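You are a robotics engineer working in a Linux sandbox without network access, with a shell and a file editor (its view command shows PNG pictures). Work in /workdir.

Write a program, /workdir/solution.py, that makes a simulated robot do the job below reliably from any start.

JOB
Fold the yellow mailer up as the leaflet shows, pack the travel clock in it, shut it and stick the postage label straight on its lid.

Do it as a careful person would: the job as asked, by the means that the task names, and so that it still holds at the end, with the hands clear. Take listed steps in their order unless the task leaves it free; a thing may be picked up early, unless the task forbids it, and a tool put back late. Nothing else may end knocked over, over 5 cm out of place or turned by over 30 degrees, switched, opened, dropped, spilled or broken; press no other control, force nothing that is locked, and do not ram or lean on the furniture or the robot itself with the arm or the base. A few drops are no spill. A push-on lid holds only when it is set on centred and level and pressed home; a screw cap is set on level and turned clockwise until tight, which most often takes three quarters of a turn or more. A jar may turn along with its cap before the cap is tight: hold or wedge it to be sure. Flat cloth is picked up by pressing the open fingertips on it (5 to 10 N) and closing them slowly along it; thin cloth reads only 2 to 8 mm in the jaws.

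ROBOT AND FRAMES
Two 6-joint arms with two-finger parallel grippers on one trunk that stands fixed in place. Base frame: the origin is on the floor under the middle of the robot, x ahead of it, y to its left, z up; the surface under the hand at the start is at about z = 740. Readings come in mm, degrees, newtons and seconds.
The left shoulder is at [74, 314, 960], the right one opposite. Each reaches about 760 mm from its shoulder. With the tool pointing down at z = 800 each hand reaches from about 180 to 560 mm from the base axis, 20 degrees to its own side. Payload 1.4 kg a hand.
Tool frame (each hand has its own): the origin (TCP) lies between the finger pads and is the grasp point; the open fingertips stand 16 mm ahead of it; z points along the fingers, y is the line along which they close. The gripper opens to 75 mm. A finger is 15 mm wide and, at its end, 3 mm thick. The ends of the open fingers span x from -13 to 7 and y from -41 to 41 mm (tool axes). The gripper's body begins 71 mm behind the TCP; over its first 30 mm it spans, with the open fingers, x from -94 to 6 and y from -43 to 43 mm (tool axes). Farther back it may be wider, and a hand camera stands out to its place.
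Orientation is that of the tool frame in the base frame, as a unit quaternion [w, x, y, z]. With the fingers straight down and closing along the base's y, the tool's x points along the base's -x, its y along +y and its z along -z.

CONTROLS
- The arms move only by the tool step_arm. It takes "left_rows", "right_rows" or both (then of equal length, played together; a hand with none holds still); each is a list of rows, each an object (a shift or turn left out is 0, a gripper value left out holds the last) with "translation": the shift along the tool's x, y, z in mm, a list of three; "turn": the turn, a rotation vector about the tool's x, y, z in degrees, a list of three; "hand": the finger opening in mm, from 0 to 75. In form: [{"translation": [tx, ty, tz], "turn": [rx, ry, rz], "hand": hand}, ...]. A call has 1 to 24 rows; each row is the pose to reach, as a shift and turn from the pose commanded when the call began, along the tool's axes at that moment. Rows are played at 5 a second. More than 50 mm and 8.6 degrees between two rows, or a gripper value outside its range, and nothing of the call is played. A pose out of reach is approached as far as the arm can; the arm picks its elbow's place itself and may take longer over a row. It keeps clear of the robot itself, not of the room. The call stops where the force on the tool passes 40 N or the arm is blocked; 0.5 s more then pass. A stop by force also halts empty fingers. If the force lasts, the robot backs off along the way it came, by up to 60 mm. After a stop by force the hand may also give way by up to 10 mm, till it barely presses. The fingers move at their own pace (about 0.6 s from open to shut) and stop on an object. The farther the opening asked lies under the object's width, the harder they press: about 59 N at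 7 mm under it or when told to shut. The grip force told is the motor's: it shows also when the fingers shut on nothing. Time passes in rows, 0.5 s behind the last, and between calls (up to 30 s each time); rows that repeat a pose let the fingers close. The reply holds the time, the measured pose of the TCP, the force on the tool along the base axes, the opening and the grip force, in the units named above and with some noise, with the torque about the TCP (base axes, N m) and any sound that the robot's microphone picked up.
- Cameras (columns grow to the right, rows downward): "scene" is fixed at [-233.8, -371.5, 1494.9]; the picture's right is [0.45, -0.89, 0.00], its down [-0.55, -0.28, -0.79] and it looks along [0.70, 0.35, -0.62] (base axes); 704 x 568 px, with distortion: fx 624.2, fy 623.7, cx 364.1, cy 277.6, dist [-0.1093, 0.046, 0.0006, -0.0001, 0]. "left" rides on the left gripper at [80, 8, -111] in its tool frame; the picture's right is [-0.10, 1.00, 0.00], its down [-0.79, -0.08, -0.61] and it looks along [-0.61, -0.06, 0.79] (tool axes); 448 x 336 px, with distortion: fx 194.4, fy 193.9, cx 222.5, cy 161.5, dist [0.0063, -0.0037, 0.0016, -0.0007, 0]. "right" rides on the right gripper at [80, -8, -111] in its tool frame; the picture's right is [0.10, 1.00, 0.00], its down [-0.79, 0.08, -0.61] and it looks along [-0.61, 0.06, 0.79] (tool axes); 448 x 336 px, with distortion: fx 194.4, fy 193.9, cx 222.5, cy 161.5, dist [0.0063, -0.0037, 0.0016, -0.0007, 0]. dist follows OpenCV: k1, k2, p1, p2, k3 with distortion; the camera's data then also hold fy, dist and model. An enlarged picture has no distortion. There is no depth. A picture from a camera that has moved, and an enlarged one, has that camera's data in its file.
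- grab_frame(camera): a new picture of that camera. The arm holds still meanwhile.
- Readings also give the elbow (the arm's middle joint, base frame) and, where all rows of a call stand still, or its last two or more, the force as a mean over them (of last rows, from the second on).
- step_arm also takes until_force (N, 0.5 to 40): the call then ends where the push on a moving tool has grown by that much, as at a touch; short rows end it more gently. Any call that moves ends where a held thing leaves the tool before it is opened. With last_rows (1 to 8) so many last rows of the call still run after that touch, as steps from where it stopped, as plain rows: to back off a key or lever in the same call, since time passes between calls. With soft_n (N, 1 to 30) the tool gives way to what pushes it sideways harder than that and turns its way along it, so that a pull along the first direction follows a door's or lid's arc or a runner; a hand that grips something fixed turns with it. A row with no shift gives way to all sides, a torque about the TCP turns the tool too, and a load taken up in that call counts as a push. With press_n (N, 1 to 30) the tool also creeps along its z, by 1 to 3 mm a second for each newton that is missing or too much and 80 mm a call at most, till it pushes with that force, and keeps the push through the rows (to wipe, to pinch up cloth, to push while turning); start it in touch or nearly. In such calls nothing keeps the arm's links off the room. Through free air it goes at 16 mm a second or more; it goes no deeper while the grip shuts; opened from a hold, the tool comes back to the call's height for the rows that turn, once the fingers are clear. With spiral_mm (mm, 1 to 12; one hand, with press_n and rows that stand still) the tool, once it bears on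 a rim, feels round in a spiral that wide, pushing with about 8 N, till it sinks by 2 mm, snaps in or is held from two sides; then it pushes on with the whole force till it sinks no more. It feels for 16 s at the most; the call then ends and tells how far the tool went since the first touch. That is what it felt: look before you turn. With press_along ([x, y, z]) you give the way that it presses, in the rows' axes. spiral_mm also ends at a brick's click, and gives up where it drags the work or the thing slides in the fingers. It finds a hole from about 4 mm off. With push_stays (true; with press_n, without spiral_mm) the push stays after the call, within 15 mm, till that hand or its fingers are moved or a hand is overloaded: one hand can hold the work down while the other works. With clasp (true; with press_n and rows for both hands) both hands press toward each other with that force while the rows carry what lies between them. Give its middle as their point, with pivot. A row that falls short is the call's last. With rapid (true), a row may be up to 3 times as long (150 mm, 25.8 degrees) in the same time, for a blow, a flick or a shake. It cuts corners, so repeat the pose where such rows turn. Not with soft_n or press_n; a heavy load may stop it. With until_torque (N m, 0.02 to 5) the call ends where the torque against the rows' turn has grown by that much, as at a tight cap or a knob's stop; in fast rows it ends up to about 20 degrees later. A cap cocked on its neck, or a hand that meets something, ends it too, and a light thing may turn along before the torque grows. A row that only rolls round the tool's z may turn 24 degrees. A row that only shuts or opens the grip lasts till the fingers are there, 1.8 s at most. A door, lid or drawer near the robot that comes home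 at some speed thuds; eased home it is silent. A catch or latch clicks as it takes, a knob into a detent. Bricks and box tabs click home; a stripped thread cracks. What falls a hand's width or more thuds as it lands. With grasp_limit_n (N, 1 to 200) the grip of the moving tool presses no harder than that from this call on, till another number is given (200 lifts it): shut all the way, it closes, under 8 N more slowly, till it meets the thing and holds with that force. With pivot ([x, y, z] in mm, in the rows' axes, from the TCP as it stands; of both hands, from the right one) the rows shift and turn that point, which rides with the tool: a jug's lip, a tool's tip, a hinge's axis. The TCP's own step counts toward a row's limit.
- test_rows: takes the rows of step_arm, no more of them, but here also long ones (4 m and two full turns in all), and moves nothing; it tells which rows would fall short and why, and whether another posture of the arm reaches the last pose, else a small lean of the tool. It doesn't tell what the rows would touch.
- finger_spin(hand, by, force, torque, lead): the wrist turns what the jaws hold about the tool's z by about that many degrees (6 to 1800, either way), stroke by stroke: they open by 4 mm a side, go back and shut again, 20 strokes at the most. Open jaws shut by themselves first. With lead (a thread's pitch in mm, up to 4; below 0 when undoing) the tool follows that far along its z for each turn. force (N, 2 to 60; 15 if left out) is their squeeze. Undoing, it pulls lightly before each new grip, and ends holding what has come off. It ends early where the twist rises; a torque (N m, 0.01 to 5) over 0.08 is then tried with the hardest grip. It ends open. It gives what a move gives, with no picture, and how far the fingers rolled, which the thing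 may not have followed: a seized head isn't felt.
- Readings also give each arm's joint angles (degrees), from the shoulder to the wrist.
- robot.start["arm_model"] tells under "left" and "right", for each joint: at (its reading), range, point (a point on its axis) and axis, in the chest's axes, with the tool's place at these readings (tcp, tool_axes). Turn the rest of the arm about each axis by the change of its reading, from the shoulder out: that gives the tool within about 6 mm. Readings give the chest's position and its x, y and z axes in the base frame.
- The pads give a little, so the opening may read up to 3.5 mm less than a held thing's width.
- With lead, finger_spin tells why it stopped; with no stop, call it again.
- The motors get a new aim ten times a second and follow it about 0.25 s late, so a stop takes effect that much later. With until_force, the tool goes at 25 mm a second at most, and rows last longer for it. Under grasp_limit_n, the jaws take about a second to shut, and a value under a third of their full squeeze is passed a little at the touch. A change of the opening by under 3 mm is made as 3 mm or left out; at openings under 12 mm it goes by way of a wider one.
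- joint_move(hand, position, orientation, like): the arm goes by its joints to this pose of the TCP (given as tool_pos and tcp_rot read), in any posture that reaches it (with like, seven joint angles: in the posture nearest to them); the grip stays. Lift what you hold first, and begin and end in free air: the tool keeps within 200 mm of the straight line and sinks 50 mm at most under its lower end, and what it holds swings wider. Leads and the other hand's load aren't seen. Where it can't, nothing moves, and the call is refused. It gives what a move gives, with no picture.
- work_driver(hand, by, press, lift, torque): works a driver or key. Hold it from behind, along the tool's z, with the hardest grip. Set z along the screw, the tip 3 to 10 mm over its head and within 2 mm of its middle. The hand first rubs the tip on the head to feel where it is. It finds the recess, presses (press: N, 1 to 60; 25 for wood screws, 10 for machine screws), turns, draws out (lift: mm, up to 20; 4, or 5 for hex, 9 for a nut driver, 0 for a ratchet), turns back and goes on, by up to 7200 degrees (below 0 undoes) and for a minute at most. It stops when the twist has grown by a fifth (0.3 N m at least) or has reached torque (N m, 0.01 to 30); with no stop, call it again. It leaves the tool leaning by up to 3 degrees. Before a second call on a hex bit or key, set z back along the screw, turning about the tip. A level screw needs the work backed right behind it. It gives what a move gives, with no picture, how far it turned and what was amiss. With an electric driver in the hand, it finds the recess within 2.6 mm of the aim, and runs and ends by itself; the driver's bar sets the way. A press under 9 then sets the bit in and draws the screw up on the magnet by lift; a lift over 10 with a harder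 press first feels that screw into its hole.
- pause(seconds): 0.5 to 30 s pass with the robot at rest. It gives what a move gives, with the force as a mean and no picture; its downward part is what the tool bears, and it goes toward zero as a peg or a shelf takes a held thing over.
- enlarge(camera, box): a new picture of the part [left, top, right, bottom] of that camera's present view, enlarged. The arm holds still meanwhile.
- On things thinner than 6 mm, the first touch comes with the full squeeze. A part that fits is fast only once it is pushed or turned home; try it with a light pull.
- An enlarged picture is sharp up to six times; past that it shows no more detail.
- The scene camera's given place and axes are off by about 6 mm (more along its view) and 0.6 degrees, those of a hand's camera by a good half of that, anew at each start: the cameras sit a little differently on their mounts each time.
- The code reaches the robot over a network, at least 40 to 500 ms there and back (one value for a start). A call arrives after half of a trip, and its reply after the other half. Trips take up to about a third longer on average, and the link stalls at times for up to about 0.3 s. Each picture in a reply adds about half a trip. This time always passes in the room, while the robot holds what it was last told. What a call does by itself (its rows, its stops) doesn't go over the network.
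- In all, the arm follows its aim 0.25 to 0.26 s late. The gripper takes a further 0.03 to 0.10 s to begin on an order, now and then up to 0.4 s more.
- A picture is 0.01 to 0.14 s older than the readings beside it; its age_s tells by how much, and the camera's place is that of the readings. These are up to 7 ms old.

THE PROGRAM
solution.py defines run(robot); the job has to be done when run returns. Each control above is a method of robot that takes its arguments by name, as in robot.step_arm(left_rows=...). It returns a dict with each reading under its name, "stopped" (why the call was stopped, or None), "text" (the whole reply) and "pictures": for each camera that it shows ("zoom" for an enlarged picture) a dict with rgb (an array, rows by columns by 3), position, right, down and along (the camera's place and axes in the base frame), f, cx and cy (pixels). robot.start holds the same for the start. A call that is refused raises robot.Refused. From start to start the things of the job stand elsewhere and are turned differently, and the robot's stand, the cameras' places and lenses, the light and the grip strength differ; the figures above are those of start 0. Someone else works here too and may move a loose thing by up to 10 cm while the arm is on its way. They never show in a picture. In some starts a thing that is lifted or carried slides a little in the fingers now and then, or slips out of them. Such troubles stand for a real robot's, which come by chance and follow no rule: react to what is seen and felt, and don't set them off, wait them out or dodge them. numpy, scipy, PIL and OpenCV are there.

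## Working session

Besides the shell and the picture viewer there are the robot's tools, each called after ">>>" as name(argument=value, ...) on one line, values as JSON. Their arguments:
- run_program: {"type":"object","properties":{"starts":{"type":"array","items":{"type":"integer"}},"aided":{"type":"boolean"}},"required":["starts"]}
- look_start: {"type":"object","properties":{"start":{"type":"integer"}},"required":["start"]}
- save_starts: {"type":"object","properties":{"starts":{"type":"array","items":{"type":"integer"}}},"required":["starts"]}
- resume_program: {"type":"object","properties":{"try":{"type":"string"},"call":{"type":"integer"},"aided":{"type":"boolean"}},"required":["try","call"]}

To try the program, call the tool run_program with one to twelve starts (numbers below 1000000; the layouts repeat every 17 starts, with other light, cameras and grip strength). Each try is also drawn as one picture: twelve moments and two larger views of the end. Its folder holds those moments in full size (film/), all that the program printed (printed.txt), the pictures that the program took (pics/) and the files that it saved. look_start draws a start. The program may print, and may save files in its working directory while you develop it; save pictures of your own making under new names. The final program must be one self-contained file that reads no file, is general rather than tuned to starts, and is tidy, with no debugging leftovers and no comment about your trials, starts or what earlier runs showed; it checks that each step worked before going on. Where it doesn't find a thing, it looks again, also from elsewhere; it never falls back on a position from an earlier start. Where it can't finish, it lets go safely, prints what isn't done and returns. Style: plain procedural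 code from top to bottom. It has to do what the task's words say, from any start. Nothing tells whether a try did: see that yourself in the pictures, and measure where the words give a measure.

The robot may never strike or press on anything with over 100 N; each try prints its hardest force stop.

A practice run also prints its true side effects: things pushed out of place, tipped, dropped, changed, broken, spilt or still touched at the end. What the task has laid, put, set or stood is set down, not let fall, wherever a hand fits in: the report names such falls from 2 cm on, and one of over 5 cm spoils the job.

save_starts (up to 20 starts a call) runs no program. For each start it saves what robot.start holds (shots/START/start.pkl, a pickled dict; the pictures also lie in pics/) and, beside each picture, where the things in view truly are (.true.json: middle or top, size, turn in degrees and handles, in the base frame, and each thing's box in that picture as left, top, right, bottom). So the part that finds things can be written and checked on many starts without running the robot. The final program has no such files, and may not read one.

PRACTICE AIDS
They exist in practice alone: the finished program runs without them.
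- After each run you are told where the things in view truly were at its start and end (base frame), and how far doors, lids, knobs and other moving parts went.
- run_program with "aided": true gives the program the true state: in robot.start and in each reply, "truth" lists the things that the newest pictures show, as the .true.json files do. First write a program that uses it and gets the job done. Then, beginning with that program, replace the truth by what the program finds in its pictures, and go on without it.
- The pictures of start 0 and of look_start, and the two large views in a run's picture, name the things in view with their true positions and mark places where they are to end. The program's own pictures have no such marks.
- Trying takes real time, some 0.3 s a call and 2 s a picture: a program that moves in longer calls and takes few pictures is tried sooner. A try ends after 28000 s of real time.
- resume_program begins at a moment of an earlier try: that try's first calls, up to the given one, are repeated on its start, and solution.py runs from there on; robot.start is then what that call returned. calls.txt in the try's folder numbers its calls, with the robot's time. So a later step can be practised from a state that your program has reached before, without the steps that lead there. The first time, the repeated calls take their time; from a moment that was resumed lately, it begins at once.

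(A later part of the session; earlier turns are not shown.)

```bash
cd /workdir && cat src/g_fold.py
```

```text
# ---------------------------------------------------------------- folding

def own(side, p):
    """A point or direction in the mailer's frame, given with x toward the hand's own side."""
    return np.array([SIGN[side] * p[0], p[1], p[2]], float)


def pad(side, gap=0, x=6.5, z=17.4):
    """A point on the outer finger's pad (the inner finger's with a negative gap); by default its foremost corner."""
    return np.array([x, -SIGN[side] * gap / 2, z])


def at(side, p, heading=90, lean=0, tilt=0, point=None):
    """Tool pose that puts a point of the tool at a place on the mailer (x toward the hand's own side)."""
    return S['M'] @ tip_at(own(side, p), rot(Z, 90) @ hand_axes(side, heading, lean, tilt), pad(side) if point is None else point)


def raised(T, height):
    return pose([0, 0, height]) @ T


def rise(side, height, hand=None):
    go(side, raised(S['aim'][side], height), hand)


def parked(side):
    return at(side, (220, 30, 140), 80, 0)


def shifted(T, x=0, y=0, z=0):
    """A pose shifted along the mailer's axes."""
    return pose(S['M'][:3, :3] @ [x, y, z]) @ T


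def hold_down(side, x, y, gap=50, lean=40, force=16, heading=90, before=0):
    """Press the mailer on the table with both fingertips, coming down that much before the place."""
    T = at(side, (x, y, CARD), heading, lean)
    go(side, [shifted(T, 0, -before, 70), shifted(T, 0, -before, 12), raised(T, 8)], gap)
    go(side, [raised(T, -1), (T, -force * Z)], rows=3)


def let_up(side, height=70, before=0):
    T = S['aim'][side]
    go(side, [(T, S['push'][side][2] / 2 * Z), T, raised(T, 3), raised(T, 8), shifted(T, 0, -before, 12), shifted(T, 0, -before, height)])


def catch_edge(side, x, y, heading, finger, gap, force):
    """Get a fingertip under a flat panel: press the pad on its edge and rock the finger on the table."""
    inward = finger * np.array([-cosd(heading), -sind(heading), 0])
    push = own(side, force * inward)

    def stance(past, z, lean=0, tilt=10, turn=10):
        return at(side, np.array([x, y, z]) + past * inward, heading + finger * turn, lean, finger * tilt, pad(side, finger * gap))
    go(side, [stance(-9, 50), stance(-7, 8)], gap)
    go(side, [stance(-7, -1), stance(2, -1), (stance(-1, 0), push - 2.5 * Z)], mm=4, rows=2)
    go(side, [(stance(-1, 0, 22, 10, 9), push - Z), (stance(1, 0, 38, 26, 0), push)])
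    return inward


def turn_up(side, x, y, heading, finger, length, force, top, seconds=0, start=0):
    """Get a finger behind a panel's free edge, turn the panel up about its crease and let it spring back."""
    gap = 40
    inward = finger * np.array([-cosd(heading), -sind(heading), 0])

    def stance(a, load=1, back=0):
        out, along = sind(a) * Z - cosd(a) * inward, cosd(a) * Z + sind(a) * inward
        p = np.array([x, y, CARD / 2]) + (length - back) * inward + (length - np.interp(a, [45, 85], [5, 10])) * out - 2 * along
        push = force * np.interp(a, [0, 130], [.75, 1.3]) * along - np.interp(a, [20, 45, 85], [3.5, 2.2, 0]) * out
        tilt = finger * np.interp(a, [50, 95, 130], [26, 0, -10])
        return at(side, p, heading, 38, tilt, pad(side, finger * gap)), own(side, load * push)
    if start < 10:
        catch_edge(side, x, y, heading, finger, gap, force + 3.6)
    else:
        first = max(start - 14, 5)
        outside = stance(first, 0, 9)[0]
        go(side, [raised(outside, 50), outside], gap)
        go(side, [stance(first, 0), stance(first + 3)], mm=6, rows=2)
    go(side, [stance(a) for a in np.linspace(max(25, start), top, int(top / 12))], mm=6)
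    if seconds:
        wait(seconds)
    go(side, [stance(.85 * top, .6), stance(.7 * top, .3), stance(.55 * top, 0), stance(.35 * top, 0), stance(.35 * top, 0, 22)], rows=2)


def reach_axes(side, places):
    """An orientation, as upright as may be, in which the shut fingertips reach all these places."""
    for lean in (10, 0, 22, 34):
        for heading in (30, 60, 5):
            R = hand_axes(side, heading, lean)
            if all(wrist_points(side, tip_at(p + z * Z, R)) is not None for p in places for z in (0, 70)):
                return R
    raise Failed('a place is out of reach of the %s hand' % side)


def slide_blank(goal):
    """Drag the flat blank to a place with two fingertips. It follows them by about 70 %, so go in strokes."""
    pairs = np.array([[(-110, 0, CARD), (110, 0, CARD)], [(0, 150, CARD), (0, -40, CARD)]])
    for _ in range(10):
        pair = max([*pairs, *pairs[:, ::-1]], key=lambda pair: (S['M'][:3, :3] @ (pair[0] - pair[1]))[1])
        here = apply(S['M'], pair)
        miss = np.linalg.norm(apply(goal, pair) - here, axis=1).max()
        if miss < 9:
            return
        ways = apply(between(S['M'], goal, min(1, 80 / miss)), pair) - here
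        downs, strokes = [], []
        for side, p, d in zip(SIDES, here, ways):
            R = reach_axes(side, [p - .2 * d, p + 1.2 * d + 10 * unit(d)])
            A, B = tip_at(p - .2 * d, R, pad(side)), tip_at(p + 1.2 * d, R, pad(side))
            push = S['M'][:3, :3].T @ (2.2 * d / max(np.linalg.norm(d), 8) - 6 * Z)
            downs.append([raised(A, 60), raised(A, 8)])
            strokes.append([(A, -6 * Z), (A, push), (B, push), (B, -4 * Z), raised(B, 12)])
        move(*downs, hands=(0, 0))
        move(*strokes, mm=15, rows=2)
        find_blank()
    raise Failed('the flat mailer could not be slid to the working place')


def raise_wing():
    move(at('left', (140, 110, 80), 10, 5, 10), at('right', (60, 150, 90), 90, 35))
    hold_down('right', 35, 155, 70, 35, 20)
    turn_up('left', 116.8, 154, 0, 1, 40.2, 2.4, 88)
    rise('left', 50)
    let_up('right', 70)


def break_creases():
    """Lift the blank by its left wing against the held front wall, then against the held floor."""
    def handle(a, crease=51.5, x=92, load=0):
        T = S['M'] @ about([0, crease, CARD / 2], X, a) @ inv(S['M']) @ on_panel('left wing', -x, 158)
        return T @ tip_at([0, 0, 0], rot(Z, 4) @ axes(X, x=-Y)), load * np.array([0, -sind(a), cosd(a)])
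    hold_down('right', 30, -70, 14, 38, 20)
    go('left', [handle(0, x=135), handle(0)], 22, mm=20)
    grip('left', 0)
    go('left', [handle(a, -51.5, load=1) for a in (15, 30, 47, 47, 47)] + [handle(a, -51.5) for a in (32, 20)], mm=25)
    let_up('right', 50)
    go('left', handle(0), mm=25)
    hold_down('right', 0, 5, 50, 38, 16)
    go('left', [handle(a, load=1.8) for a in (15, 32, 50, 68)], mm=15, hold=10)
    go('left', [handle(50), handle(33)], mm=15)
    grip('left', 22)
    go('left', handle(33, x=150))
    let_up('right', 90)


def twist_wing(side, angle, rest):
    """Take a wing of the upright lid by its faces and turn it to an angle, then back to where it will rest."""
    def handle(a, r=27):
        T = on_panel(name, SIGN[side] * (76.6 + r), 163, angles={name: a})
        return T @ pose(R=axes(own(side, (-1, -1, 0)), x=own(side, (1, -1, 0))))
    name = side + ' wing'
    now = S['angles'].get(name, 0)
    go(side, [raised(handle(now, 75), 15), handle(now)], 36)
    grip(side, 0)
    go(side, [handle(a) for a in np.linspace(now, angle, 9)[1:]], hold=8)
    go(side, [handle(a) for a in np.linspace(angle, rest, 4)[1:]])
    grip(side, 30)
    go(side, raised(handle(rest, 75), 15))


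def set_back_wall():
    def behind(a, x=86):
        r, drop = (133, 20) if a < 90 else (113, 0)
        T = at('right', (x, 56 + r * cosd(a), r * sind(a) - drop), np.interp(a, [45, 90], [90, 100]), 38)
        return T, np.interp(a - rest, [0, 15, 100], [0, 1.6, 2.1]) * np.array([0, -sind(max(a, 90)), cosd(max(a, 90))])
    rest = S['angles']['back']
    first = pose(S['M'][:3, 1] * 16) @ behind(rest)[0]
    move(at('left', (180, 0, 90), 90, 35), [at('right', (120, 40, 120), 90, 38), pose(S['M'][:3, :3] @ [25, 0, 55]) @ first])
    hold_down('left', 172, 0, 70, 35, 25)
    go('right', first, 0)
    go('right', [behind(a) for a in np.linspace(rest, 90, 5)], mm=15)
    go('right', [behind(a) for a in np.linspace(102, 148, 5)], mm=15)
    wait(7)
    go('right', [(behind(a)[0], None) for a in (130, 110, 90, 68)] + [behind(68, 140)[0]], mm=20)
    let_up('left')


def watch(side, target=(70, 0, 25), heading=45, lean=28, distance=120):
    """Tool pose from which the hand's camera sees a place past the fingertips."""
    return at(side, target, heading, lean, point=[0, 0, 16 + distance])


def set_front_wall():
    move(at('left', (100, -35, 90), 70, 34), at('right', (90, -70, 90), 90, 38))
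    hold_down('left', 42, 11, 14, 36, 25, 70, 35)
    turn_up('right', 45, -99.6, 90, -1, 48.1, 4, 146, 7, S['angles']['front'])
    rise('right', 60)


def fold_ear(side, wall):
    """Sweep an ear far past its right angle with a fingertip, low down so that its wall stays put."""
    def stance(a, load=1, r=39):
        T = inv(S['M']) @ on_panel(name, SIGN[side] * (84.9 + r), np.interp(a, [0, 70], [63, 70]) * way, -2, {name: a})
        if wall == 'back':
            posture = 0, np.interp(a, [0, 50], [0, 38]), 26
        else:
            posture = 88, np.interp(a, [0, 80], [20, 44]), np.interp(a, [60, 120], [-27, -12])
        return at(side, own(side, T[:3, 3]), *posture, pad(side, -gap, 3)), load * np.interp(a, [0, 15, 130], [0, 1, 1.5]) * T[:3, 2]
    name, way, gap = '%s %s ear' % (side, wall), 1 if wall == 'back' else -1, 0 if wall == 'back' else 32
    first = stance(-8, 0, 58)[0]
    go(side, [raised(first, 60), first, stance(-10, 0)], gap)
    go(side, [stance(a) for a in (0, 20, 40, 60, 80, 100, 116, 130)], rows=2, hold=8)
    go(side, [stance(115, .5), stance(90, 0), stance(65, 0), stance(45, 0), raised(stance(45)[0], 60)])


def right_walls(side):
    """Folding the ears has pushed the front and back walls outward: push them upright again."""
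    outside = at(side, (66, -84, 36), 80, 34, -8)
    go(side, [raised(outside, 50), outside, (shifted(outside, 0, 29), 2 * Y), outside, raised(outside, 70)], 0, mm=20)
    edge = apply(inv(S['M']), on_panel('tuck', 0, 242)[:3, 3])
    behind = at(side, (55, edge[1] + 15, edge[2] - 16), 50, 25)
    go(side, [at(side, (110, -50, 215), 60, 25), raised(behind, 40), behind])
    go(side, [at(side, (55, 40, 176), 50, 25), raised(behind, 4), raised(behind, 45), at(side, (130, -30, 215), 50, 25)], mm=25)


def raise_side_wall(side):
    turn_up(side, 193, 0, 0, 1, 104.5, 1.1, 95)
    rise(side, 60)


def rolling(side, outer, roll, r, tilt, force, gap, inward=0):
    """The hand with its inner fingertip on the inner wall, at these angles of the outer wall and of the roll."""
    top = min(.7 * roll, 70)
    T = inv(S['M']) @ on_panel(side + ' inner', SIGN[side] * (143.1 + r), 0, -2,
                               {side + ' outer': outer, side + ' top': top, side + ' inner': roll - top})
    return at(side, own(side, T[:3, 3]), 0, 36, tilt, pad(side, -gap)), force * T[:3, 2] - own(side, inward * X), gap


def roll_side_wall(side):
    """Stand the side wall up with the inner finger and roll it over the ears."""
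    rest = S['angles'][side + ' outer']
    first = rolling(side, rest - 18, 0, 56, 22, 0, 50)
    go(side, [raised(first[0], 50), first], 50)
    go(side, [rolling(side, *p) for p in ((rest - 5, 0, 38, 22, .5, 50, 1), (70, 8, 36, 20, 1.1, 50), (86, 16, 34, 15, 1.3, 50))], mm=10)
    go(side, [rolling(side, 86, a, 33, 15, f, 50) for a, f in ((50, 1.8), (75, 2.1), (95, 2.4), (110, 2.6), (125, 2.6))]
       + [rolling(side, 88, 135, 34, 10, 1, 40)], mm=5)


def pinch_side_wall(side):
    way = [rolling(side, 89, a, 34, np.interp(a, [135, 170], [10, 1]), 0, g, 1) for a, g in ((150, 30), (162, 23))]
    go(side, way + [(at(side, (84, 0, 17), 0, 35, 1), -2 * Z, gap) for gap in (16, 0)], rows=3)
    grip(side, 0, grasp_limit_n=30)


def stand_wall(side, wall):
    """Take the front or back wall by its ear and turn it upright."""
    def handle(a):
        R = axes(-way * own(side, (sind(lean), cosd(lean), 0)), x=way * own(side, X))
        return on_panel(ear, SIGN[side] * (124 + 3 * way), 69 * way, angles={wall: a, ear: 68}) @ tip_at([0, 0, 0], R, pad(side))
    way, now, ear = 1 if wall == 'back' else -1, S['angles'][wall], '%s %s ear' % (side, wall)
    lean = 29 + 14 * way
    go(side, [handle(now) @ pose(-50 * Z), handle(now)], 30)
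    grip(side, 0)
    go(side, [(handle(a), -f * Z) for a, f in ((now, 3), ((now + 90) / 2, 8), (91, 10), (90, 1))], rows=2)
    grip(side, 22)
    go(side, handle(90) @ pose(-50 * Z))


def seat_tab(side):
    """Rock the pinch inward, which rubs the inner wall down until its tab sits in the slot."""
    T = at(side, (85, 0, 20), 0, 34, -12)
    go(side, [(S['aim'][side], -6 * Z), (T, own(side, (3, 0, -9)))], rows=4, grasp_limit_n=30)
    note('seated'); look(OTHER[side])
    go(side, T, 30, rows=3, grasp_limit_n=200)
    look(OTHER[side])
    go(side, at(side, (86, -5, 75), 0, 34), 50)
```

```bash
cd /workdir && cat src/a_geom.py src/b_arm.py src/c_vis.py
```

```text
import re

import cv2
import numpy as np
from scipy.ndimage import map_coordinates
from scipy.optimize import least_squares
from scipy.spatial.transform import Rotation

SIDES = ('left', 'right')
SIGN = {'left': -1, 'right': 1}
OTHER = {'left': 'right', 'right': 'left'}
X, Y, Z = np.eye(3)
TABLE = 740.0
TIP = np.array([0.0, 0.0, 16.0])
S = {}


class Failed(Exception):
    """A step of the job could not be done."""


# ---------------------------------------------------------------- geometry

def unit(v):
    v = np.asarray(v, float)
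    return v / np.linalg.norm(v)


def cosd(a):
    return np.cos(np.radians(a))


def sind(a):
    return np.sin(np.radians(a))


def rot(axis, degrees):
    return cv2.Rodrigues(unit(axis) * np.radians(degrees))[0]


def rotvec(R):
    """Rotation vector in degrees."""
    return np.degrees(Rotation.from_matrix(R).as_rotvec())


def pose(p=(0, 0, 0), R=None):
    T = np.eye(4)
    T[:3, 3] = p
    if R is not None:
        T[:3, :3] = R
    return T


def inv(T):
    return pose(-T[:3, :3].T @ T[:3, 3], T[:3, :3].T)


def apply(T, points):
    return np.asarray(points, float) @ T[:3, :3].T + T[:3, 3]


def twist(d):
    """Pose from a shift (mm) and a rotation vector (degrees)."""
    return pose(d[:3], cv2.Rodrigues(np.radians(np.asarray(d[3:6], float)))[0])


def untwist(T):
    return np.r_[T[:3, 3], rotvec(T[:3, :3])]


def about(point, axis, degrees):
    R = rot(axis, degrees)
    return pose(np.asarray(point, float) - R @ np.asarray(point, float), R)


def flat(x, y, yaw, z=TABLE):
    return pose([x, y, z], rot(Z, yaw))


def yaw_of(T):
    return np.degrees(np.arctan2(T[1, 0], T[0, 0]))


def wrap(angle, period=360):
    return (angle + period / 2) % period - period / 2


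def axes(z, x=None, y=None):
    """Tool orientation from its z axis and the rough direction of its x or y axis."""
    z = unit(z)
    x = np.cross(y, z) if x is None else np.asarray(x, float)
    x = unit(x - z * np.dot(x, z))
    return np.stack([x, np.cross(z, x), z], 1)


def tip_at(p, R, point=TIP):
    """Tool pose that puts a point of the tool at p."""
    return pose(np.asarray(p, float) - R @ np.asarray(point, float), R)


def between(A, B, t):
    R = A[:3, :3] @ cv2.Rodrigues(np.radians(t * rotvec(A[:3, :3].T @ B[:3, :3])))[0]
    return tip_at((1 - t) * apply(A, TIP) + t * apply(B, TIP), R)


# ---------------------------------------------------------------- arms

JOINTS = [0, 1, 3, 4, 5, 6]
STIFFNESS = np.array([80, 80, 80, 10, 10, 10.])
# An arm's calibration: joint offsets, base pose, camera mount, sag per N m, link stretch.
CAL_SPREAD = np.r_[1, 1.5, 1.5, 2, 2, 3, 8, 5, 4, .4, .5, .4, 3, 3, 3, .3, .4, .3, .1, .15, .8, .4, .7, .7]


def chain(side, q, stretch=(0, 0)):
    """Tool pose, joint points and joint axes of the nominal arm."""
    m = S['model'][side]
    T, points, directions = pose(S['chest']), [], []
    for k in range(6):
        if k in (2, 3):
            T = T @ pose(stretch[k - 2] * unit(m['point'][k] - m['point'][k - 1]))
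        points.append(apply(T, m['point'][k]))
        directions.append(T[:3, :3] @ m['axis'][k])
        T = T @ about(m['point'][k], m['axis'][k], q[k] - m['at'][k])
    return T @ m['tool'], np.array(points), np.array(directions)


def weight_torque(side, q):
    """Rough torque of the arm's own weight on each joint."""
    T, p, a = chain(side, q)
    centres = np.array([p[0], (p[1] + p[2]) / 2, (p[2] + p[3]) / 2, p[4], p[5], apply(T, [-44, 0, -85])])
    weights = np.array([0, 1.47, .98, .47, .4, .7]) * 9.81e-3
    levers = [weights[k:] @ (centres[k:] - p[k]) for k in range(6)]
    return np.array([r[0] * a[k, 1] - r[1] * a[k, 0] for k, r in enumerate(levers)])


def true_chain(side, q, cal, torque):
    T, p, a = chain(side, q + cal[:6] + np.r_[0, cal[18:22], 0] * torque, cal[22:24])
    shoulder = pose(p[0])
    B = shoulder @ twist(cal[6:12]) @ inv(shoulder)
    return B @ T, apply(B, p), a @ B[:3, :3].T


def solve(side, goal, q):
    """Joint readings at which the tool truly stands at the goal, and how far it falls short."""
    m = S['model'][side]
    q = np.array(q, float)
    for _ in range(25):
        T, p, a = true_chain(side, q, S['cal'][side], weight_torque(side, q))
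        tip = apply(T, TIP)
        miss = np.r_[apply(goal, TIP) - tip, rotvec(goal[:3, :3] @ T[:3, :3].T)]
        jac = np.c_[np.radians(np.cross(a, tip - p)), a].T
        for _ in range(2):
            step = np.linalg.solve(jac.T @ jac + 1e-3 * np.eye(6), jac.T @ miss)
            jac = jac * ~(((q <= m['low']) & (step < 0)) | ((q >= m['high']) & (step > 0)))
        step *= min(1, 15 / max(np.abs(step).max(), 1e-9))
        q, before = np.clip(q + step, m['low'], m['high']), q
        if np.abs(q - before).max() < .05:
            break
    return q, np.linalg.norm(miss)


def joints(side):
    return np.array(S['reply'][side + '_joint angles'], float)[JOINTS]


def read_pose(side):
    w, x, y, z = S['reply'][side + '_tcp_rot']
    return pose(S['reply'][side + '_tool_pos'], Rotation.from_quat([x, y, z, w]).as_matrix())


def tool(side):
    """Where the tool truly is, by the readings and the calibration."""
    q = joints(side)
    return true_chain(side, q, S['cal'][side], weight_torque(side, q))[0] @ inv(chain(side, q)[0]) @ read_pose(side)


def opening(side):
    return S['reply'][side + '_opening']


def resync(side):
    S['cmd'][side] = read_pose(side)
    S['q'][side] = joints(side)
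    S['aim'][side] = tool(side)
    S['push'][side] = np.zeros(3)


def begin(robot):
    start = robot.start
    S.update(robot=robot, reply=start, chest=np.round(start['chest position']), sounds='')
    for key in ('model', 'cal', 'mount', 'cmd', 'q', 'aim', 'hand', 'way', 'lag', 'lags', 'push', 'angles'):
        S[key] = {}
    for side in SIDES:
        m = start['arm_model'][side]
        limits = np.array(m['range'], float)[JOINTS]
        S['model'][side] = {
            'at': np.array(m['at'], float)[JOINTS], 'point': np.array(m['point'], float)[JOINTS],
            'axis': np.array([unit(m['axis'][j]) for j in JOINTS]), 'low': limits[:, 0] + [3, 3, 24, 3, 3, 3],
            'high': limits[:, 1] - 3,
            'tool': pose(m['tcp'], Rotation.from_matrix(np.array(m['tool_axes']).T).as_matrix())}
        S['cal'][side] = np.zeros(len(CAL_SPREAD))
        S['mount'][side] = inv(read_pose(side)) @ camera_pose(start['pictures'][side])
        S['hand'][side] = opening(side)
        S['way'][side] = np.zeros(6)
        S['lag'][side] = np.zeros((3, 6))
        S['lags'][side] = []
        resync(side)


def command(side, goal, push):
    """The pose to command so that the soft arm comes to rest at the goal, its fingertips pushing with that force."""
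    q = solve(side, goal, S['q'][side])[0]
    S['way'][side] = np.clip(S['way'][side] + (q - S['q'][side]) / .15, -1, 1)
    S['q'][side] = q
    friction, sag, bias = S['lag'][side]
    T, p, a = chain(side, q)
    strain = np.degrees(np.cross(a, apply(T, TIP) - p) @ push / 1000 / STIFFNESS)
    return chain(side, q + friction * S['way'][side] + sag * weight_torque(side, q) + bias + strain)[0]


def learn_lag(side):
    """With the arm at rest in free air, update its joints' friction and sag."""
    q = joints(side)
    T, p, a = chain(side, q)
    now, cmd = read_pose(side), S['cmd'][side]
    jac = np.c_[np.radians(np.cross(a, now[:3, 3] - p)), a].T
    behind = np.linalg.solve(jac, np.r_[cmd[:3, 3] - now[:3, 3], rotvec(cmd[:3, :3] @ now[:3, :3].T)])
    S['lags'][side].append((behind, S['way'][side].copy(), weight_torque(side, q)))
    behind, way, torque = map(np.array, zip(*S['lags'][side]))
    for k in range(6):
        A = np.r_[np.c_[way[:, k], torque[:, k], np.ones(len(way))], np.diag([.7, .5, 1.])]
        S['lag'][side][:, k] = np.linalg.lstsq(A, np.r_[np.clip(behind[:, k], -2.5, 2.5), .15, 0, 0], rcond=None)[0]


def play(paths, carrying=False, **options):
    """Play paths (side: list of (true pose, opening, push)) together. False if the robot stopped early."""
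    count = max(map(len, paths.values()))
    steps, last = [], dict(S['cmd'])
    for i in range(count):
        goals = {side: path[min(i, len(path) - 1)] for side, path in paths.items()}
        cmds = {side: command(side, goals[side][0], goals[side][2]) for side in paths}
        planned(goals)
        moves = [untwist(inv(last[side]) @ cmds[side]) for side in paths]
        parts = 1 + int(max(max(np.linalg.norm(d[:3]) / 47, np.linalg.norm(d[3:]) / 8.3) for d in moves))
        for k in range(1, parts + 1):
            steps.append({side: (between(last[side], cmds[side], k / parts), goals[side][1]) for side in paths})
        last.update(cmds)
    for side in paths:
        S['aim'][side], _, S['push'][side] = paths[side][-1]
    while steps:
        batch = steps[:24 if len(steps) <= 24 else 20]
        rows = {side + '_rows': [] for side in paths}
        for side in paths:
            for step in batch:
                d, hand = untwist(inv(S['cmd'][side]) @ step[side][0]), step[side][1]
                row = {'translation': d[:3].tolist(), 'turn': d[3:].tolist()}
                if hand is not None:
                    row['hand'] = S['hand'][side] = float(np.clip(hand, 0, 75))
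                rows[side + '_rows'].append(row)
        S['reply'] = S['robot'].step_arm(**rows, **options)
        for side in paths:
            S['cmd'][side] = batch[-1][side][0]
        heard()
        parted = re.search(r'row (\d+) \((\w+) hand\): the held thing left', S['reply']['stopped'] or '')
        if parted and not carrying:
            S['cmd'].update({side: read_pose(side) for side in paths})
            batch = batch[:min(int(parted[1]), len(steps) - 1)]
        elif S['reply']['stopped'] or 'out of reach' in S['reply']['text']:
            note('STOPPED', S['reply']['stopped'], S['reply']['text'].partition('as the arm can: ')[2].split('\n')[0])
            for side in paths:
                resync(side)
            return False
        steps = steps[len(batch):]
    return True


def move(left=None, right=None, hands=(None, None), pushes=(None, None), mm=35, rows=1, hold=0, **options):
    """Move either or both tools through a pose or a list of poses, at most mm a row and at least rows a leg.

    A pose in a list may be a tuple (pose, push) or (pose, push, opening). Pushes are in the mailer's axes."""
    ways = {}
    for side, way, hand, push in zip(SIDES, (left, right), hands, pushes):
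        if way is not None:
            ways[side] = [(S['aim'][side], S['push'][side], None)]
            for stop in way if isinstance(way, list) else [way]:
                T, force, gap = (stop + (hand,))[:3] if isinstance(stop, tuple) else (stop, push, hand)
                ways[side].append((T, np.zeros(3) if force is None else S['M'][:3, :3] @ force, gap))
    paths = {side: [] for side in ways}
    for i in range(1, max(map(len, ways.values()))):
        legs = {side: (way[min(i - 1, len(way) - 1)], way[min(i, len(way) - 1)]) for side, way in ways.items()}
        count = max(rows, 1 + int(max(max(np.linalg.norm(apply(b[0], TIP) - apply(a[0], TIP)) / (mm + .01),
                                          np.linalg.norm(untwist(inv(a[0]) @ b[0])[3:]) / 7.6) for a, b in legs.values())))
        for side, (a, b) in legs.items():
            paths[side] += [(between(a[0], b[0], t), b[2], a[1] + t * (b[1] - a[1])) for t in np.arange(1, count + 1) / count]
    return play({side: path + path[-1:] * hold for side, path in paths.items()}, **options)


def go(side, way, hand=None, push=None, **options):
    return move(**{side: way}, hands=(hand, hand), pushes=(push, push), **options)


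def grip(side, hand, rows=2, **options):
    return play({side: [(S['aim'][side], hand, S['push'][side])] * rows}, **options)


def settle(side, goal, tolerance=.7, tries=3):
    """Correct the tool in free air until the readings put it at the goal."""
    for _ in range(tries):
        miss = apply(goal, TIP) - apply(tool(side), TIP)
        if np.linalg.norm(miss) < tolerance:
            return
        way = S['way'][side].copy()
        go(side, pose(.7 * miss) @ S['aim'][side])


def wait(seconds):
    S['reply'] = S['robot'].pause(seconds=seconds)
    heard()


def hand_axes(side, heading, lean=0, tilt=0, roll=0):
    """Fingers down, leaning toward a heading (degrees inward from straight ahead), the camera behind them.

    A tilt turns the pad of the outer finger upward."""
    R = rot(Z, SIGN[side] * heading) @ rot(X, SIGN[side] * tilt) @ rot(Y, -lean) @ axes(-Z, x=-X)
    return R @ rot(Z, -SIGN[side] * roll)


def hand_parts(gap):
    """The hand's shape in the tool frame, as the corners of convex parts."""
    def block(xs, ys, zs):
        return [(x, y, z) for x in xs for y in ys for z in zs]
    sections = [(16.5, -3, 2), (-20, -37, 9), (-38, -53, 17), (-52, -90, 27), (-66, -90, 27)]
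    parts = [block((-92, 8), (-45, 45), (-66, -86)), block((-70, -18), (-26, 26), (-86, -200)),
             block((-18, 105), (-20, 20), (-104, -138))]
    for s in (-1, 1):
        parts += [[p for z, x, y in sections[k:k + 2] for p in block((x, 7.5), (s * gap / 2, s * (gap / 2 + y)), (z,))] for k in range(4)]
    return np.array(parts, float)



def wrist_points(side, T, gap=0):
    """Where the wrist would be with the tool at T; None if that is out of reach or the hand would meet the trunk."""
    q, short = solve(side, T, [SIGN[side] * 35, 50, 70, 60, 90, 0])
    corners = apply(T, hand_parts(gap).reshape(-1, 3))
    if short > 1 or ((corners[:, 0] < 170) & (corners[:, 2] < 855)).any():
        return None
    return np.r_[chain(side, q)[1][3:], apply(T, [[-44, 0, -70], [50, 0, -120]])]


def apart(a, b):
    return np.linalg.norm(a[:, None] - b, axis=2).min()
# ---------------------------------------------------------------- cameras

def camera_pose(picture):
    R = np.array([picture['right'], picture['down'], picture['along']], float).T
    return pose(picture['position'], Rotation.from_matrix(R).as_matrix())


def pixels(view, c):
    """Pixels of points given in the camera's frame."""
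    depth = np.maximum(c[..., 2], 1)
    x, y = np.clip(c[..., 0] / depth, -1.7, 1.7), np.clip(c[..., 1] / depth, -1.7, 1.7)
    if view.get('dist') is not None:
        k1, k2, p1, p2, k3 = view['dist']
        r2 = np.minimum(x * x + y * y, 2.5)
        g = 1 + k1 * r2 + k2 * r2 ** 2 + k3 * r2 ** 3
        x, y = x * g + 2 * p1 * x * y + p2 * (r2 + 2 * x * x), y * g + p1 * (r2 + 2 * y * y) + 2 * p2 * x * y
    return np.stack([view['f'] * x + view['cx'], view.get('fy', view['f']) * y + view['cy']], -1)


def project(view, points):
    return pixels(view, apply(inv(view['pose']), points))


def rays(view, points):
    """Directions through pixels, in the camera's frame."""
    K = np.array([[view['f'], 0, view['cx']], [0, view.get('fy', view['f']), view['cy']], [0, 0, 1.]])
    dist = np.array(view['dist'], float) if view.get('dist') is not None else None
    q = cv2.undistortPoints(np.asarray(points, float).reshape(-1, 1, 2), K, dist)[:, 0]
    return np.c_[q, np.ones(len(q))]


def on_level(view, points, z):
    """Where the rays through pixels meet the level z."""
    d = rays(view, points) @ view['pose'][:3, :3].T
    return view['pose'][:3, 3] + d * ((z - view['pose'][2, 3]) / d[:, 2])[:, None]


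def look(camera, box=None):
    """A new picture, with the calibrated pose of its camera."""
    if box is None:
        view = dict(S['robot'].grab_frame(camera=camera)['pictures'][camera])
    else:
        view = dict(S['robot'].enlarge(camera=camera, box=[int(v) for v in box])['pictures']['zoom'])
    view['name'], view['load'] = camera, np.linalg.norm(S['push'].get(camera, 10))
    if camera == 'scene':
        view['pose'] = S.get('scene fix', np.eye(4)) @ camera_pose(view)
    else:
        view['pose'] = tool(camera) @ twist(S['cal'][camera][12:18]) @ S['mount'][camera]
    view['tools'] = {side: (tool(side), opening(side), joints(side)) for side in SIDES}
    keep(view)
    return view


def sample(image, q):
    return map_coordinates(image, [q[..., 1], q[..., 0]], order=1, mode='nearest')
```

```bash
cd /workdir && cat src/d_blank.py src/e_cal.py src/f_fit.py
```

```text
# ---------------------------------------------------------------- the mailer

# The mailer's frame: origin under the middle of its floor, x to the right, y toward the lid.
CARD = 3.0


def mirrored(half):
    return half + [(-x, y) for x, y in half[::-1]]


def make_panels():
    """name: (parent, point on the crease, axis that folds it up, outline), all on the flat blank."""
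    panels = {
        'floor': (None, None, None, mirrored([(88.2, -51.5), (88.2, 51.5)])),
        'front': ('floor', (0, -51.5), -X, mirrored([(3, -89.2), (8, -92.2), (11.1, -99.6), (86.3, -99.6), (86.3, -51.5)])),
        'back': ('floor', (0, 51.5), X, mirrored([(86.3, 51.5), (86.3, 100.7)])),
        'lid': ('back', (0, 99.6), X, mirrored([(78.2, 99.6), (78.2, 200.5)])),
        'tuck': ('lid', (0, 199), X, mirrored([(72.8, 199), (72.8, 220.6), (71.2, 228.4), (66, 235.9), (59.9, 240), (50.8, 241.9)]))}
    sides = {
        'outer': ('floor', 88.2, [(88.2, -51.5), (95.3, -53), (137.8, -53), (137.8, 53), (95.3, 53), (88.2, 51.5)]),
        'top': ('outer', 136.2, [(136.2, -48.8), (143.1, -48.8), (143.1, 48.8), (136.2, 48.8)]),
        'inner': ('top', 143.1, [(143.1, -48.8), (150, -48.6), (190.4, -45.7), (190.4, -10.1), (193.3, -8), (193.3, 8),
                                 (190.4, 10.1), (190.4, 45.7), (150, 48.6), (143.1, 48.8)]),
        'front ear': ('front', 84.9, [(84.9, -97.6), (108.2, -96.2), (133.1, -81.8), (133.1, -59), (129.3, -55.2), (84.9, -55.2)]),
        'back ear': ('back', 84.9, [(84.9, 55.2), (129.3, 55.2), (133.1, 59), (133.1, 81.8), (108.2, 96.2), (84.9, 97.6)]),
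        'wing': ('lid', 76.6, [(76.6, 103), (83.8, 103.9), (89.4, 106.7), (97.5, 113.6), (104.1, 122), (110.3, 131.9),
                               (116.8, 145), (116.8, 179.4), (76.6, 194.2)])}
    for side in SIDES:
        s = SIGN[side]
        for name, (parent, x, outline) in sides.items():
            parent = parent if parent in panels else side + ' ' + parent
            panels[side + ' ' + name] = (parent, (s * x, 0), -s * Y, [(s * x, y) for x, y in outline][::s])
    return panels


PANELS = make_panels()


def panel_poses(angles):
    """For each panel, the pose that takes it from the flat blank to its place at these crease angles."""
    poses = {}
    for name, (parent, point, axis, _) in PANELS.items():
        poses[name] = poses[parent] @ about([*point, CARD / 2], axis, angles.get(name, 0)) if parent else np.eye(4)
    return poses


def on_blank(x, y):
    return any(cv2.pointPolygonTest(np.float32(p[3]), (float(x), float(y)), False) >= 0 for p in PANELS.values())


def edge_points(outline, step):
    """Points along an outline, each with its outward normal."""
    outline = np.array(outline, float)
    points = []
    for a, b in zip(outline, np.roll(outline, -1, 0)):
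        length = np.linalg.norm(b - a)
        count = int(length / step + .3) if length > 7 else 0
        points += [[*(a + (b - a) * (k + .5) / count), (b - a)[1] / length, (a - b)[0] / length] for k in range(count)]
    return points


def blank_rim():
    rim = np.array([e for p in PANELS.values() for e in edge_points(p[3], 5)
                    if not any(on_blank(e[0] + d * e[2], e[1] + d * e[3]) for d in (2, 5))])
    return np.c_[rim[:, :2], np.full(len(rim), CARD)], np.c_[rim[:, 2:], np.zeros(len(rim))]


RIM, RIM_OUT = blank_rim()


def yellow_mask(view):
    hsv = cv2.cvtColor(cv2.GaussianBlur(view['rgb'], (0, 0), .8), cv2.COLOR_RGB2HSV)
    return (hsv[..., 0] > 14) & (hsv[..., 0] < 34) & (hsv[..., 1] > 130) & (hsv[..., 2] > 60)


def search_blank(views):
    """Rough pose of the flat blank: the best overlap of its shape with the yellow in the pictures."""
    cell = 4
    x, y = np.meshgrid(np.arange(0, 900, cell), np.arange(-600, 700, cell))
    ground = np.dstack([x, y, np.full(x.shape, TABLE + CARD)])
    votes = np.zeros(x.shape, np.float32)
    for view in views:
        vote = np.where(yellow_mask(view), 1., -1. * (view['rgb'].min(2) > 100)).astype(np.float32)
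        q = project(view, ground).astype(np.float32)
        votes += cv2.remap(vote, q[..., 0], q[..., 1], cv2.INTER_LINEAR)
    best = (0, None)
    for yaw in range(0, 360, 3):
        shape = np.zeros((131, 131), np.float32)
        for panel in PANELS.values():
            cv2.fillPoly(shape, [np.int32(np.array(panel[3]) @ rot(Z, yaw)[:2, :2].T / cell + 65.5)], 1)
        _, score, _, (col, row) = cv2.minMaxLoc(cv2.filter2D(votes, -1, shape / shape.sum(), borderType=cv2.BORDER_CONSTANT))
        if score > best[0]:
            best = (score, flat(x[row, col], y[row, col], yaw))
    return best[1] if best[0] > .4 else None


def strongest(profile, steps):
    """Place and height of each profile's peak."""
    k, i = np.clip(profile.argmax(1), 1, profile.shape[1] - 2), np.arange(len(profile))
    bend = np.minimum(profile[i, k - 1] - 2 * profile[i, k] + profile[i, k + 1], -1e-6)
    return steps[k] + (steps[1] - steps[0]) * np.clip(.5 * (profile[i, k - 1] - profile[i, k + 1]) / bend, -1, 1), profile[i, k]


def fit_blank(view, M, reaches=(25, 15, 8, 4, 3)):
    """Fit the flat blank's rim in one picture. Gives its pose in the camera's frame and that pose's weights."""
    rgb = view['rgb'].astype(np.float32)
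    tint = cv2.GaussianBlur(rgb[..., :2].mean(2) - rgb[..., 2], (0, 0), .6)
    mask = yellow_mask(view)
    if mask.sum() < 1000:
        return None
    level, light, size = np.median(tint[mask]), rgb.max(2), np.array(tint.shape[::-1])
    C = inv(view['pose']) @ M
    for reach in reaches:
        q = pixels(view, apply(C, RIM))
        along = pixels(view, apply(C, RIM + np.cross(Z, RIM_OUT))) - q
        normal = along[:, ::-1] * [-1, 1] / (np.linalg.norm(along, axis=1)[:, None] + 1e-9)
        steps = np.arange(-reach - 3, reach + 3.1, .5)
        line = q[:, None] + steps[:, None] * normal[:, None]
        t, b = sample(tint, line), sample(light, line)
        shift, height = strongest((t[:, 4:-8] - t[:, 8:-4]) * (b[:, 12:] > .6 * b[:, :-12]), steps[6:-6])
        edge = q + shift[:, None] * normal
        ok = (height > .25 * level) & (apply(C, RIM)[:, 2] > 20) & (edge > 3).all(1) & (edge < size - 4).all(1)
        if ok.sum() < 25:
            return None

        def misses(d):
            return np.r_[((pixels(view, apply(C @ twist(d), RIM[ok])) - edge[ok]) * normal[ok]).sum(1), .02 * d]
        fit = least_squares(misses, np.zeros(6), loss='cauchy', f_scale=max(.4, reach / 6))
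        C = C @ twist(fit.x)
    if (np.abs(fit.fun[:-6]) < .5).sum() < max(25, .65 * ok.sum()):
        return None
    return C, np.linalg.inv(fit.jac.T @ fit.jac) * .5 ** 2


# ---------------------------------------------------------------- calibration

def finger_corners(gap):
    """The corners of the two fingertips that stand out in the hand camera's picture."""
    return np.array([[5.8, -gap / 2 - 1.3, 16], [5.8, gap / 2 + 1.3, 16]])


def sight_fingertips(side):
    """Rays from the hand's camera to its two fingertips, or None against a dark background."""
    corners = apply(inv(S['mount'][side]), finger_corners(opening(side)))
    col, row = pixels(S['robot'].start['pictures'][side], corners).mean(0)
    view = look(side, [col - 76, row - 57, col + 76, row + 57])
    zoom = view['f'] / S['robot'].start['pictures'][side]['f']
    found = []
    for q in pixels(view, corners):
        left, top = np.maximum(q - zoom * np.array([20, 18]), 0).astype(int)
        patch = view['rgb'][top:top + int(42 * zoom), left:left + int(40 * zoom)].max(2)
        patch = cv2.resize(cv2.GaussianBlur(patch, (0, 0), .7), None, fx=3, fy=3, interpolation=cv2.INTER_CUBIC)
        dark, bright = np.percentile(patch, [5, 70])
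        labels = cv2.connectedComponents(np.uint8(patch < (dark + bright) / 2))[1]
        if bright - dark < 40 or not labels[-1].any():
            return None
        rows, cols = np.nonzero(labels == np.bincount(labels[-1][labels[-1] > 0]).argmax())
        if rows.min() == 0:
            return None
        found.append([left + (cols[rows < rows.min() + 3 * zoom].mean() + .5) / 3 - .5, top + rows.min() / 3 - .5])
    seen = rays(view, found)[:, :2]
    expected = corners[:, :2] / corners[:, 2:]
    gap = np.abs(np.diff(seen - expected, axis=0)[0])
    return (seen, opening(side)) if gap[0] < .06 and gap[1] < .015 else None


def fit_calibration(sights, tips):
    """Fit both arms' errors, their cameras' mounts and the blank's place to all sightings."""
    count, M0 = len(CAL_SPREAD), S['M']

    def arm_misses(side, x, M):
        cal = x * CAL_SPREAD
        mount = twist(cal[12:18]) @ S['mount'][side]
        misses = [x]
        for q, torque, fine, C, weight in sights[side]:
            misses.append(weight @ untwist(inv(true_chain(side, q, cal, torque)[0] @ fine @ mount @ C) @ M))
        for seen, gap in tips[side]:
            c = apply(inv(mount), finger_corners(gap))
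            misses.append((c[:, :2] / c[:, 2:] - seen).ravel() / .0012)
        return np.concatenate(misses)

    def misses(x):
        M = M0 @ flat(*x[-3:], z=0)
        return np.r_[arm_misses('left', x[:count], M), arm_misses('right', x[count:-3], M), x[-3:] / 30]
    first = np.r_[S['cal']['left'] / CAL_SPREAD, S['cal']['right'] / CAL_SPREAD, 0, 0, 0]
    fit = least_squares(misses, first, loss='soft_l1', f_scale=2.5, max_nfev=15)
    S['M'] = M0 @ flat(*fit.x[-3:], z=0)
    for side, x in zip(SIDES, (fit.x[:count], fit.x[count:-3])):
        before = tool(side)
        S['cal'][side] = x * CAL_SPREAD
        S['aim'][side] = tool(side) @ inv(before) @ S['aim'][side]
    note('cal', round(fit.cost), len(fit.fun), S['M'][:3, 3], yaw_of(S['M']), S['cal'])


def lookout(side, heading=40):
    return tip_at([290, -SIGN[side] * 210 + 30, 945], hand_axes(side, heading, -5))


def find_blank():
    for heading in (40, 10, 70):
        move(lookout('left', heading), lookout('right', heading), hands=(75, 75))
        for side in SIDES:
            learn_lag(side)
        views = [look(side) for side in SIDES]
        rough = search_blank(views)
        for view in views:
            fit = fit_blank(view, rough) if rough is not None else None
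            if fit:
                T = view['pose'] @ fit[0]
                S['M'] = flat(T[0, 3], T[1, 3], yaw_of(T))
                note('found', S['M'][:2, 3], round(yaw_of(T), 1))
                return
    raise Failed('the flat mailer was not found')


def calibrate():
    """Look at the flat blank from several postures with each hand."""
    sights, tips = {side: [] for side in SIDES}, {side: [] for side in SIDES}
    centre = apply(S['M'], [0, 30, 0])
    centre[0] = np.clip(centre[0], 320, 430)
    postures = [(0, 40, 110, 20, 0, 0), (30, 60, 50, 90, 0, 0), (40, 30, 70, 90, 25, 50), (0, 60, 50, 90, 45, -70),
                (-50, 50, 60, 20, 35, 20), (-30, -30, 60, 45, 15, -60), (30, -20, 80, 90, 20, 0), (-20, 100, 70, 60, -10, 0)]
    for side in SIDES:
        for ahead, aside, up, heading, lean, roll in postures:
            go(side, tip_at(centre + [ahead, -SIGN[side] * aside, up], hand_axes(side, heading, lean, 0, roll)), hold=1)
            learn_lag(side)
            fit = fit_blank(look(side), S['M'])
            if fit:
                q = joints(side)
                slack = np.diag([.4, .4, .3, .08, .08, .08]) ** 2
                sights[side].append((q, weight_torque(side, q), inv(chain(side, q)[0]) @ read_pose(side), fit[0],
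                                     np.linalg.cholesky(np.linalg.inv(fit[1] + slack)).T))
            if len(tips[side]) < 2:
                tips[side] += filter(None, [sight_fingertips(side)])
        note(side, len(sights[side]), tips[side], S['lag'][side])
        if len(sights[side]) < 4 or not tips[side]:
            raise Failed('the %s hand could not be calibrated' % side)
        go(side, lookout(side))
    fit_calibration(sights, tips)


# ---------------------------------------------------------------- following the mailer's shape

NAMES = list(PANELS)


def panel_map():
    """The number of the panel at each square millimetre of the flat blank."""
    raster = np.full((501, 501), -1, np.int32)
    for k, name in enumerate(NAMES):
        cv2.fillPoly(raster, [np.int32(np.array(PANELS[name][3]) + 250.5)], k)
    return raster


PANEL_MAP = panel_map()


def panel_at(points):
    cell = np.clip(points[..., :2] + 250.5, 0, 500).astype(int)
    return PANEL_MAP[cell[..., 1], cell[..., 0]]


def panel_edges():
    """Points on all panels' outlines: place, outward normal, panel, and the crease that they lie on or -1."""
    rows = np.array([[*e, k] for k, name in enumerate(NAMES) for e in edge_points(PANELS[name][3], 5)])
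    own, beyond = rows[:, 4].astype(int), panel_at(rows[:, :2] + 3.5 * rows[:, 2:4])
    parents = np.array([NAMES.index(PANELS[name][0] or 'floor') for name in NAMES])
    crease = np.where(beyond < 0, -1, np.where(parents[own] == beyond, own, np.where(parents[beyond] == own, beyond, -1)))
    return np.c_[rows[:, :2], np.full(len(rows), CARD / 2)], np.c_[rows[:, 2:4], np.zeros(len(rows))], own, crease


EDGE, EDGE_OUT, EDGE_PANEL, EDGE_CREASE = panel_edges()


def fill_convex(mask, view, points, value=1):
    c = apply(inv(view['pose']), points)
    if (c[:, 2] > 5).any():
        cv2.fillConvexPoly(mask, cv2.convexHull(np.int32(np.round(pixels(view, c)))), value)


def hand_mask(view):
    """Where the two hands are in a picture."""
    mask = np.zeros(view['rgb'].shape[:2], np.uint8)
    for side, (T, gap, _) in view['tools'].items():
        for k, part in enumerate(hand_parts(gap)):
            if side != view['name'] or k not in (1, 2):
                fill_convex(mask, view, apply(T, part))
    return cv2.dilate(mask, np.ones((7, 7), np.uint8))


def prepare(view):
    rgb = cv2.GaussianBlur(view['rgb'].astype(np.float32), (0, 0), .6)
    light = rgb[..., :2].mean(2) + 10
    view['tint'] = np.clip(((light - 10 - rgb[..., 2]) / light - .22) / .36, 0, 1)
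    view['shade'], view['yellow'], view['hands'] = np.log(light), yellow_mask(view), hand_mask(view)
    return view


def placed_edges(angles, faces, chosen=slice(None)):
    """The edge points on the given faces (+1: the inside) and their outward normals, in the mailer's frame."""
    T = np.array(list(panel_poses(angles).values()))[EDGE_PANEL[chosen]]
    points = EDGE[chosen] + np.outer(faces, Z) * CARD / 2
    return np.einsum('nij,nj->ni', T[:, :3, :3], points) + T[:, :3, 3], np.einsum('nij,nj->ni', T[:, :3, :3], EDGE_OUT[chosen])


def shape_mask(view, M, angles):
    """Where the mailer should be in a picture."""
    mask = np.zeros(view['yellow'].shape, np.uint8)
    for name, T in panel_poses(angles).items():
        for z in (0, CARD / 2, CARD):
            cv2.fillPoly(mask, [np.int32(project(view, apply(M @ T, [(x, y, z) for x, y in PANELS[name][3]])) * 8)], 1, shift=3)
    return mask


def shown_edges(view, M, angles):
    """The edge points that a picture should show: numbers, faces, pixels, outward directions, and which are on the outline."""
    eye, backs = apply(inv(M), view['pose'][:3, 3]), [inv(T) for T in panel_poses(angles).values()]
    eyes = np.array([apply(B, eye) for B in backs]) - Z * CARD / 2
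    near = np.sign(eyes[EDGE_PANEL, 2])
    points, out = placed_edges(angles, near)
    bent = np.array([abs(angles.get(name, 0)) > 30 for name in NAMES] + [True])
    ok = bent[EDGE_CREASE] & (np.abs(eyes[EDGE_PANEL, 2]) > .04 * np.linalg.norm(points - eye, axis=1))
    for k, B in enumerate(backs):
        p = apply(B, points) - Z * CARD / 2
        crossing = p + (eyes[k] - p) * (p[:, 2] / (p[:, 2] - eyes[k, 2] + 1e-9))[:, None]
        ok &= ~((p[:, 2] * eyes[k, 2] < 0) & (panel_at(crossing) == k))
    faces = np.where((((eye - points) * out).sum(1) > 0) & (EDGE_CREASE < 0), 0, near)
    points = placed_edges(angles, faces)[0]
    C = inv(view['pose']) @ M
    q = pixels(view, apply(C, points))
    ok &= (apply(C, points)[:, 2] > 20) & (q > 6).all(1) & (q < np.array(view['tint'].shape[::-1]) - 7).all(1)
    chosen = np.nonzero(ok)[0]
    chosen = chosen[view['hands'][np.int32(q[chosen, 1]), np.int32(q[chosen, 0])] == 0]
    points, out, q = points[chosen], out[chosen], q[chosen]
    face_normals = np.array([B[2, :3] for B in backs])[EDGE_PANEL[chosen]]
    normal = (pixels(view, apply(C, points + np.cross(face_normals, out))) - q)[:, ::-1] * [-1, 1] * near[chosen, None]
    normal /= np.linalg.norm(normal, axis=1)[:, None] + 1e-9
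    return chosen, faces[chosen], q, normal, sample(shape_mask(view, M, angles), q + 2 * normal) == 0


def edge_steps(view, q, normal, outline, reach):
    """Along each normal, where the yellow ends (on the outline) or its shade changes (within it), and how clearly."""
    steps = np.arange(-reach - 1, reach + 1.1, .5)
    line = q[:, None] + steps[:, None] * normal[:, None]
    tint, shade = sample(view['tint'], line), sample(view['shade'], line)
    fall = np.where(outline[:, None], tint[:, :-4] - tint[:, 4:], 1.5 * np.abs(shade[:, :-4] - shade[:, 4:]) * tint[:, :-4] * tint[:, 4:])
    return strongest(fall * (1 - .3 * np.abs(steps[2:-2]) / reach), steps[2:-2])


def match(view, M, angles):
    """How well a shape of the mailer covers the yellow in a picture and lies on its edges."""
    _, _, q, normal, outline = shown_edges(view, M, angles)
    edges = (np.minimum(edge_steps(view, q, normal, outline, 2)[1], .3) - .15)[~outline].sum() / .15 if len(q) else 0
    return 3 * edges - ((shape_mask(view, M, angles) != view['yellow']) & (view['hands'] == 0)).sum()


def scan_crease(views, name, candidates):
    """Set a crease to the angle that fits the pictures best."""
    S['angles'][name] = float(max(candidates, key=lambda a: sum(match(v, S['M'], {**S['angles'], name: a}) for v in views)))


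def refine(views, loose, reaches=(10, 6, 4, 3)):
    """Fit the mailer's place and its creases, the loose ones above all, to the pictures. Gives the share of the outline found."""
    M0, angles0 = S['M'], dict(S['angles'])
    names = [name for name in NAMES if name in angles0]
    x = np.zeros(3 + len(names) + 6 * len(views))
    held = any(S['push'][side][2] < -5 for side in SIDES)
    scale = np.r_[[.7, .7, .3] if held else [20, 20, 10], [8 if name in loose else 3 for name in names],
                  np.outer([1 + v['load'] / 2 for v in views], [1, 1, 1, .25, .25, .25]).ravel()]

    def unpack(x):
        cameras = [v['pose'] @ twist(d) for v, d in zip(views, x[3 + len(names):].reshape(-1, 6))]
        return M0 @ flat(*x[:3], z=0), {**angles0, **{n: angles0[n] + d for n, d in zip(names, x[3:])}}, cameras

    def misses(x):
        M, angles, cameras = unpack(x)
        return np.concatenate([((pixels(v, apply(inv(C) @ M, placed_edges(angles, faces, chosen)[0])) - q) * normal).sum(1)
                               for v, C, (chosen, faces, q, normal, _) in zip(views, cameras, found)])
    for reach in reaches:
        M, angles, cameras = unpack(x)
        found, shown = [], 1
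        for view, C in zip(views, cameras):
            chosen, faces, q, normal, outline = shown_edges({**view, 'pose': C}, M, angles)
            shift, height = edge_steps(view, q, normal, outline, reach)
            found.append([a[height > .2] for a in (chosen, faces, q + shift[:, None] * normal, normal, outline)])
            shown += outline.sum()
        outline = np.concatenate([f[4] for f in found])
        r = misses(x)
        jac = np.array([(misses(x + .01 * e) - r) / .01 for e in np.eye(len(x))]).T
        step = np.zeros(len(x))
        for width in np.geomspace(reach, max(.8, reach / 4), 8):
            w = np.where(outline, 1, .25 * (reach < 5)) / (1 + ((r + jac @ step) / width) ** 2) ** 2
            step = -np.linalg.solve(jac.T * w @ jac + np.diag(6 / scale ** 2), jac.T @ (w * r) + 6 * x / scale ** 2)
        x = x + step
    S['M'], S['angles'], _ = unpack(x)
    share = (np.abs(misses(x))[outline] < 1.5).sum() / shown
    fitted(share, shown, x[:3], names)
    return share


def survey(ranges, sides=SIDES):
    """Look at the mailer and bring its place and its creases up to date; ranges tells which may have moved, and how far."""
    views = [prepare(look(side)) for side in sides]
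    for name, (low, high) in ranges.items():
        scan_crease(views, name, np.arange(low, high + 1, 4))
    return refine(views, ranges)


def on_panel(name, x, y, z=CARD / 2, angles=None):
    """The frame of a panel at a point of it, in the base frame."""
    return S['M'] @ panel_poses({**S['angles'], **(angles or {})})[name] @ pose([x, y, z])
```

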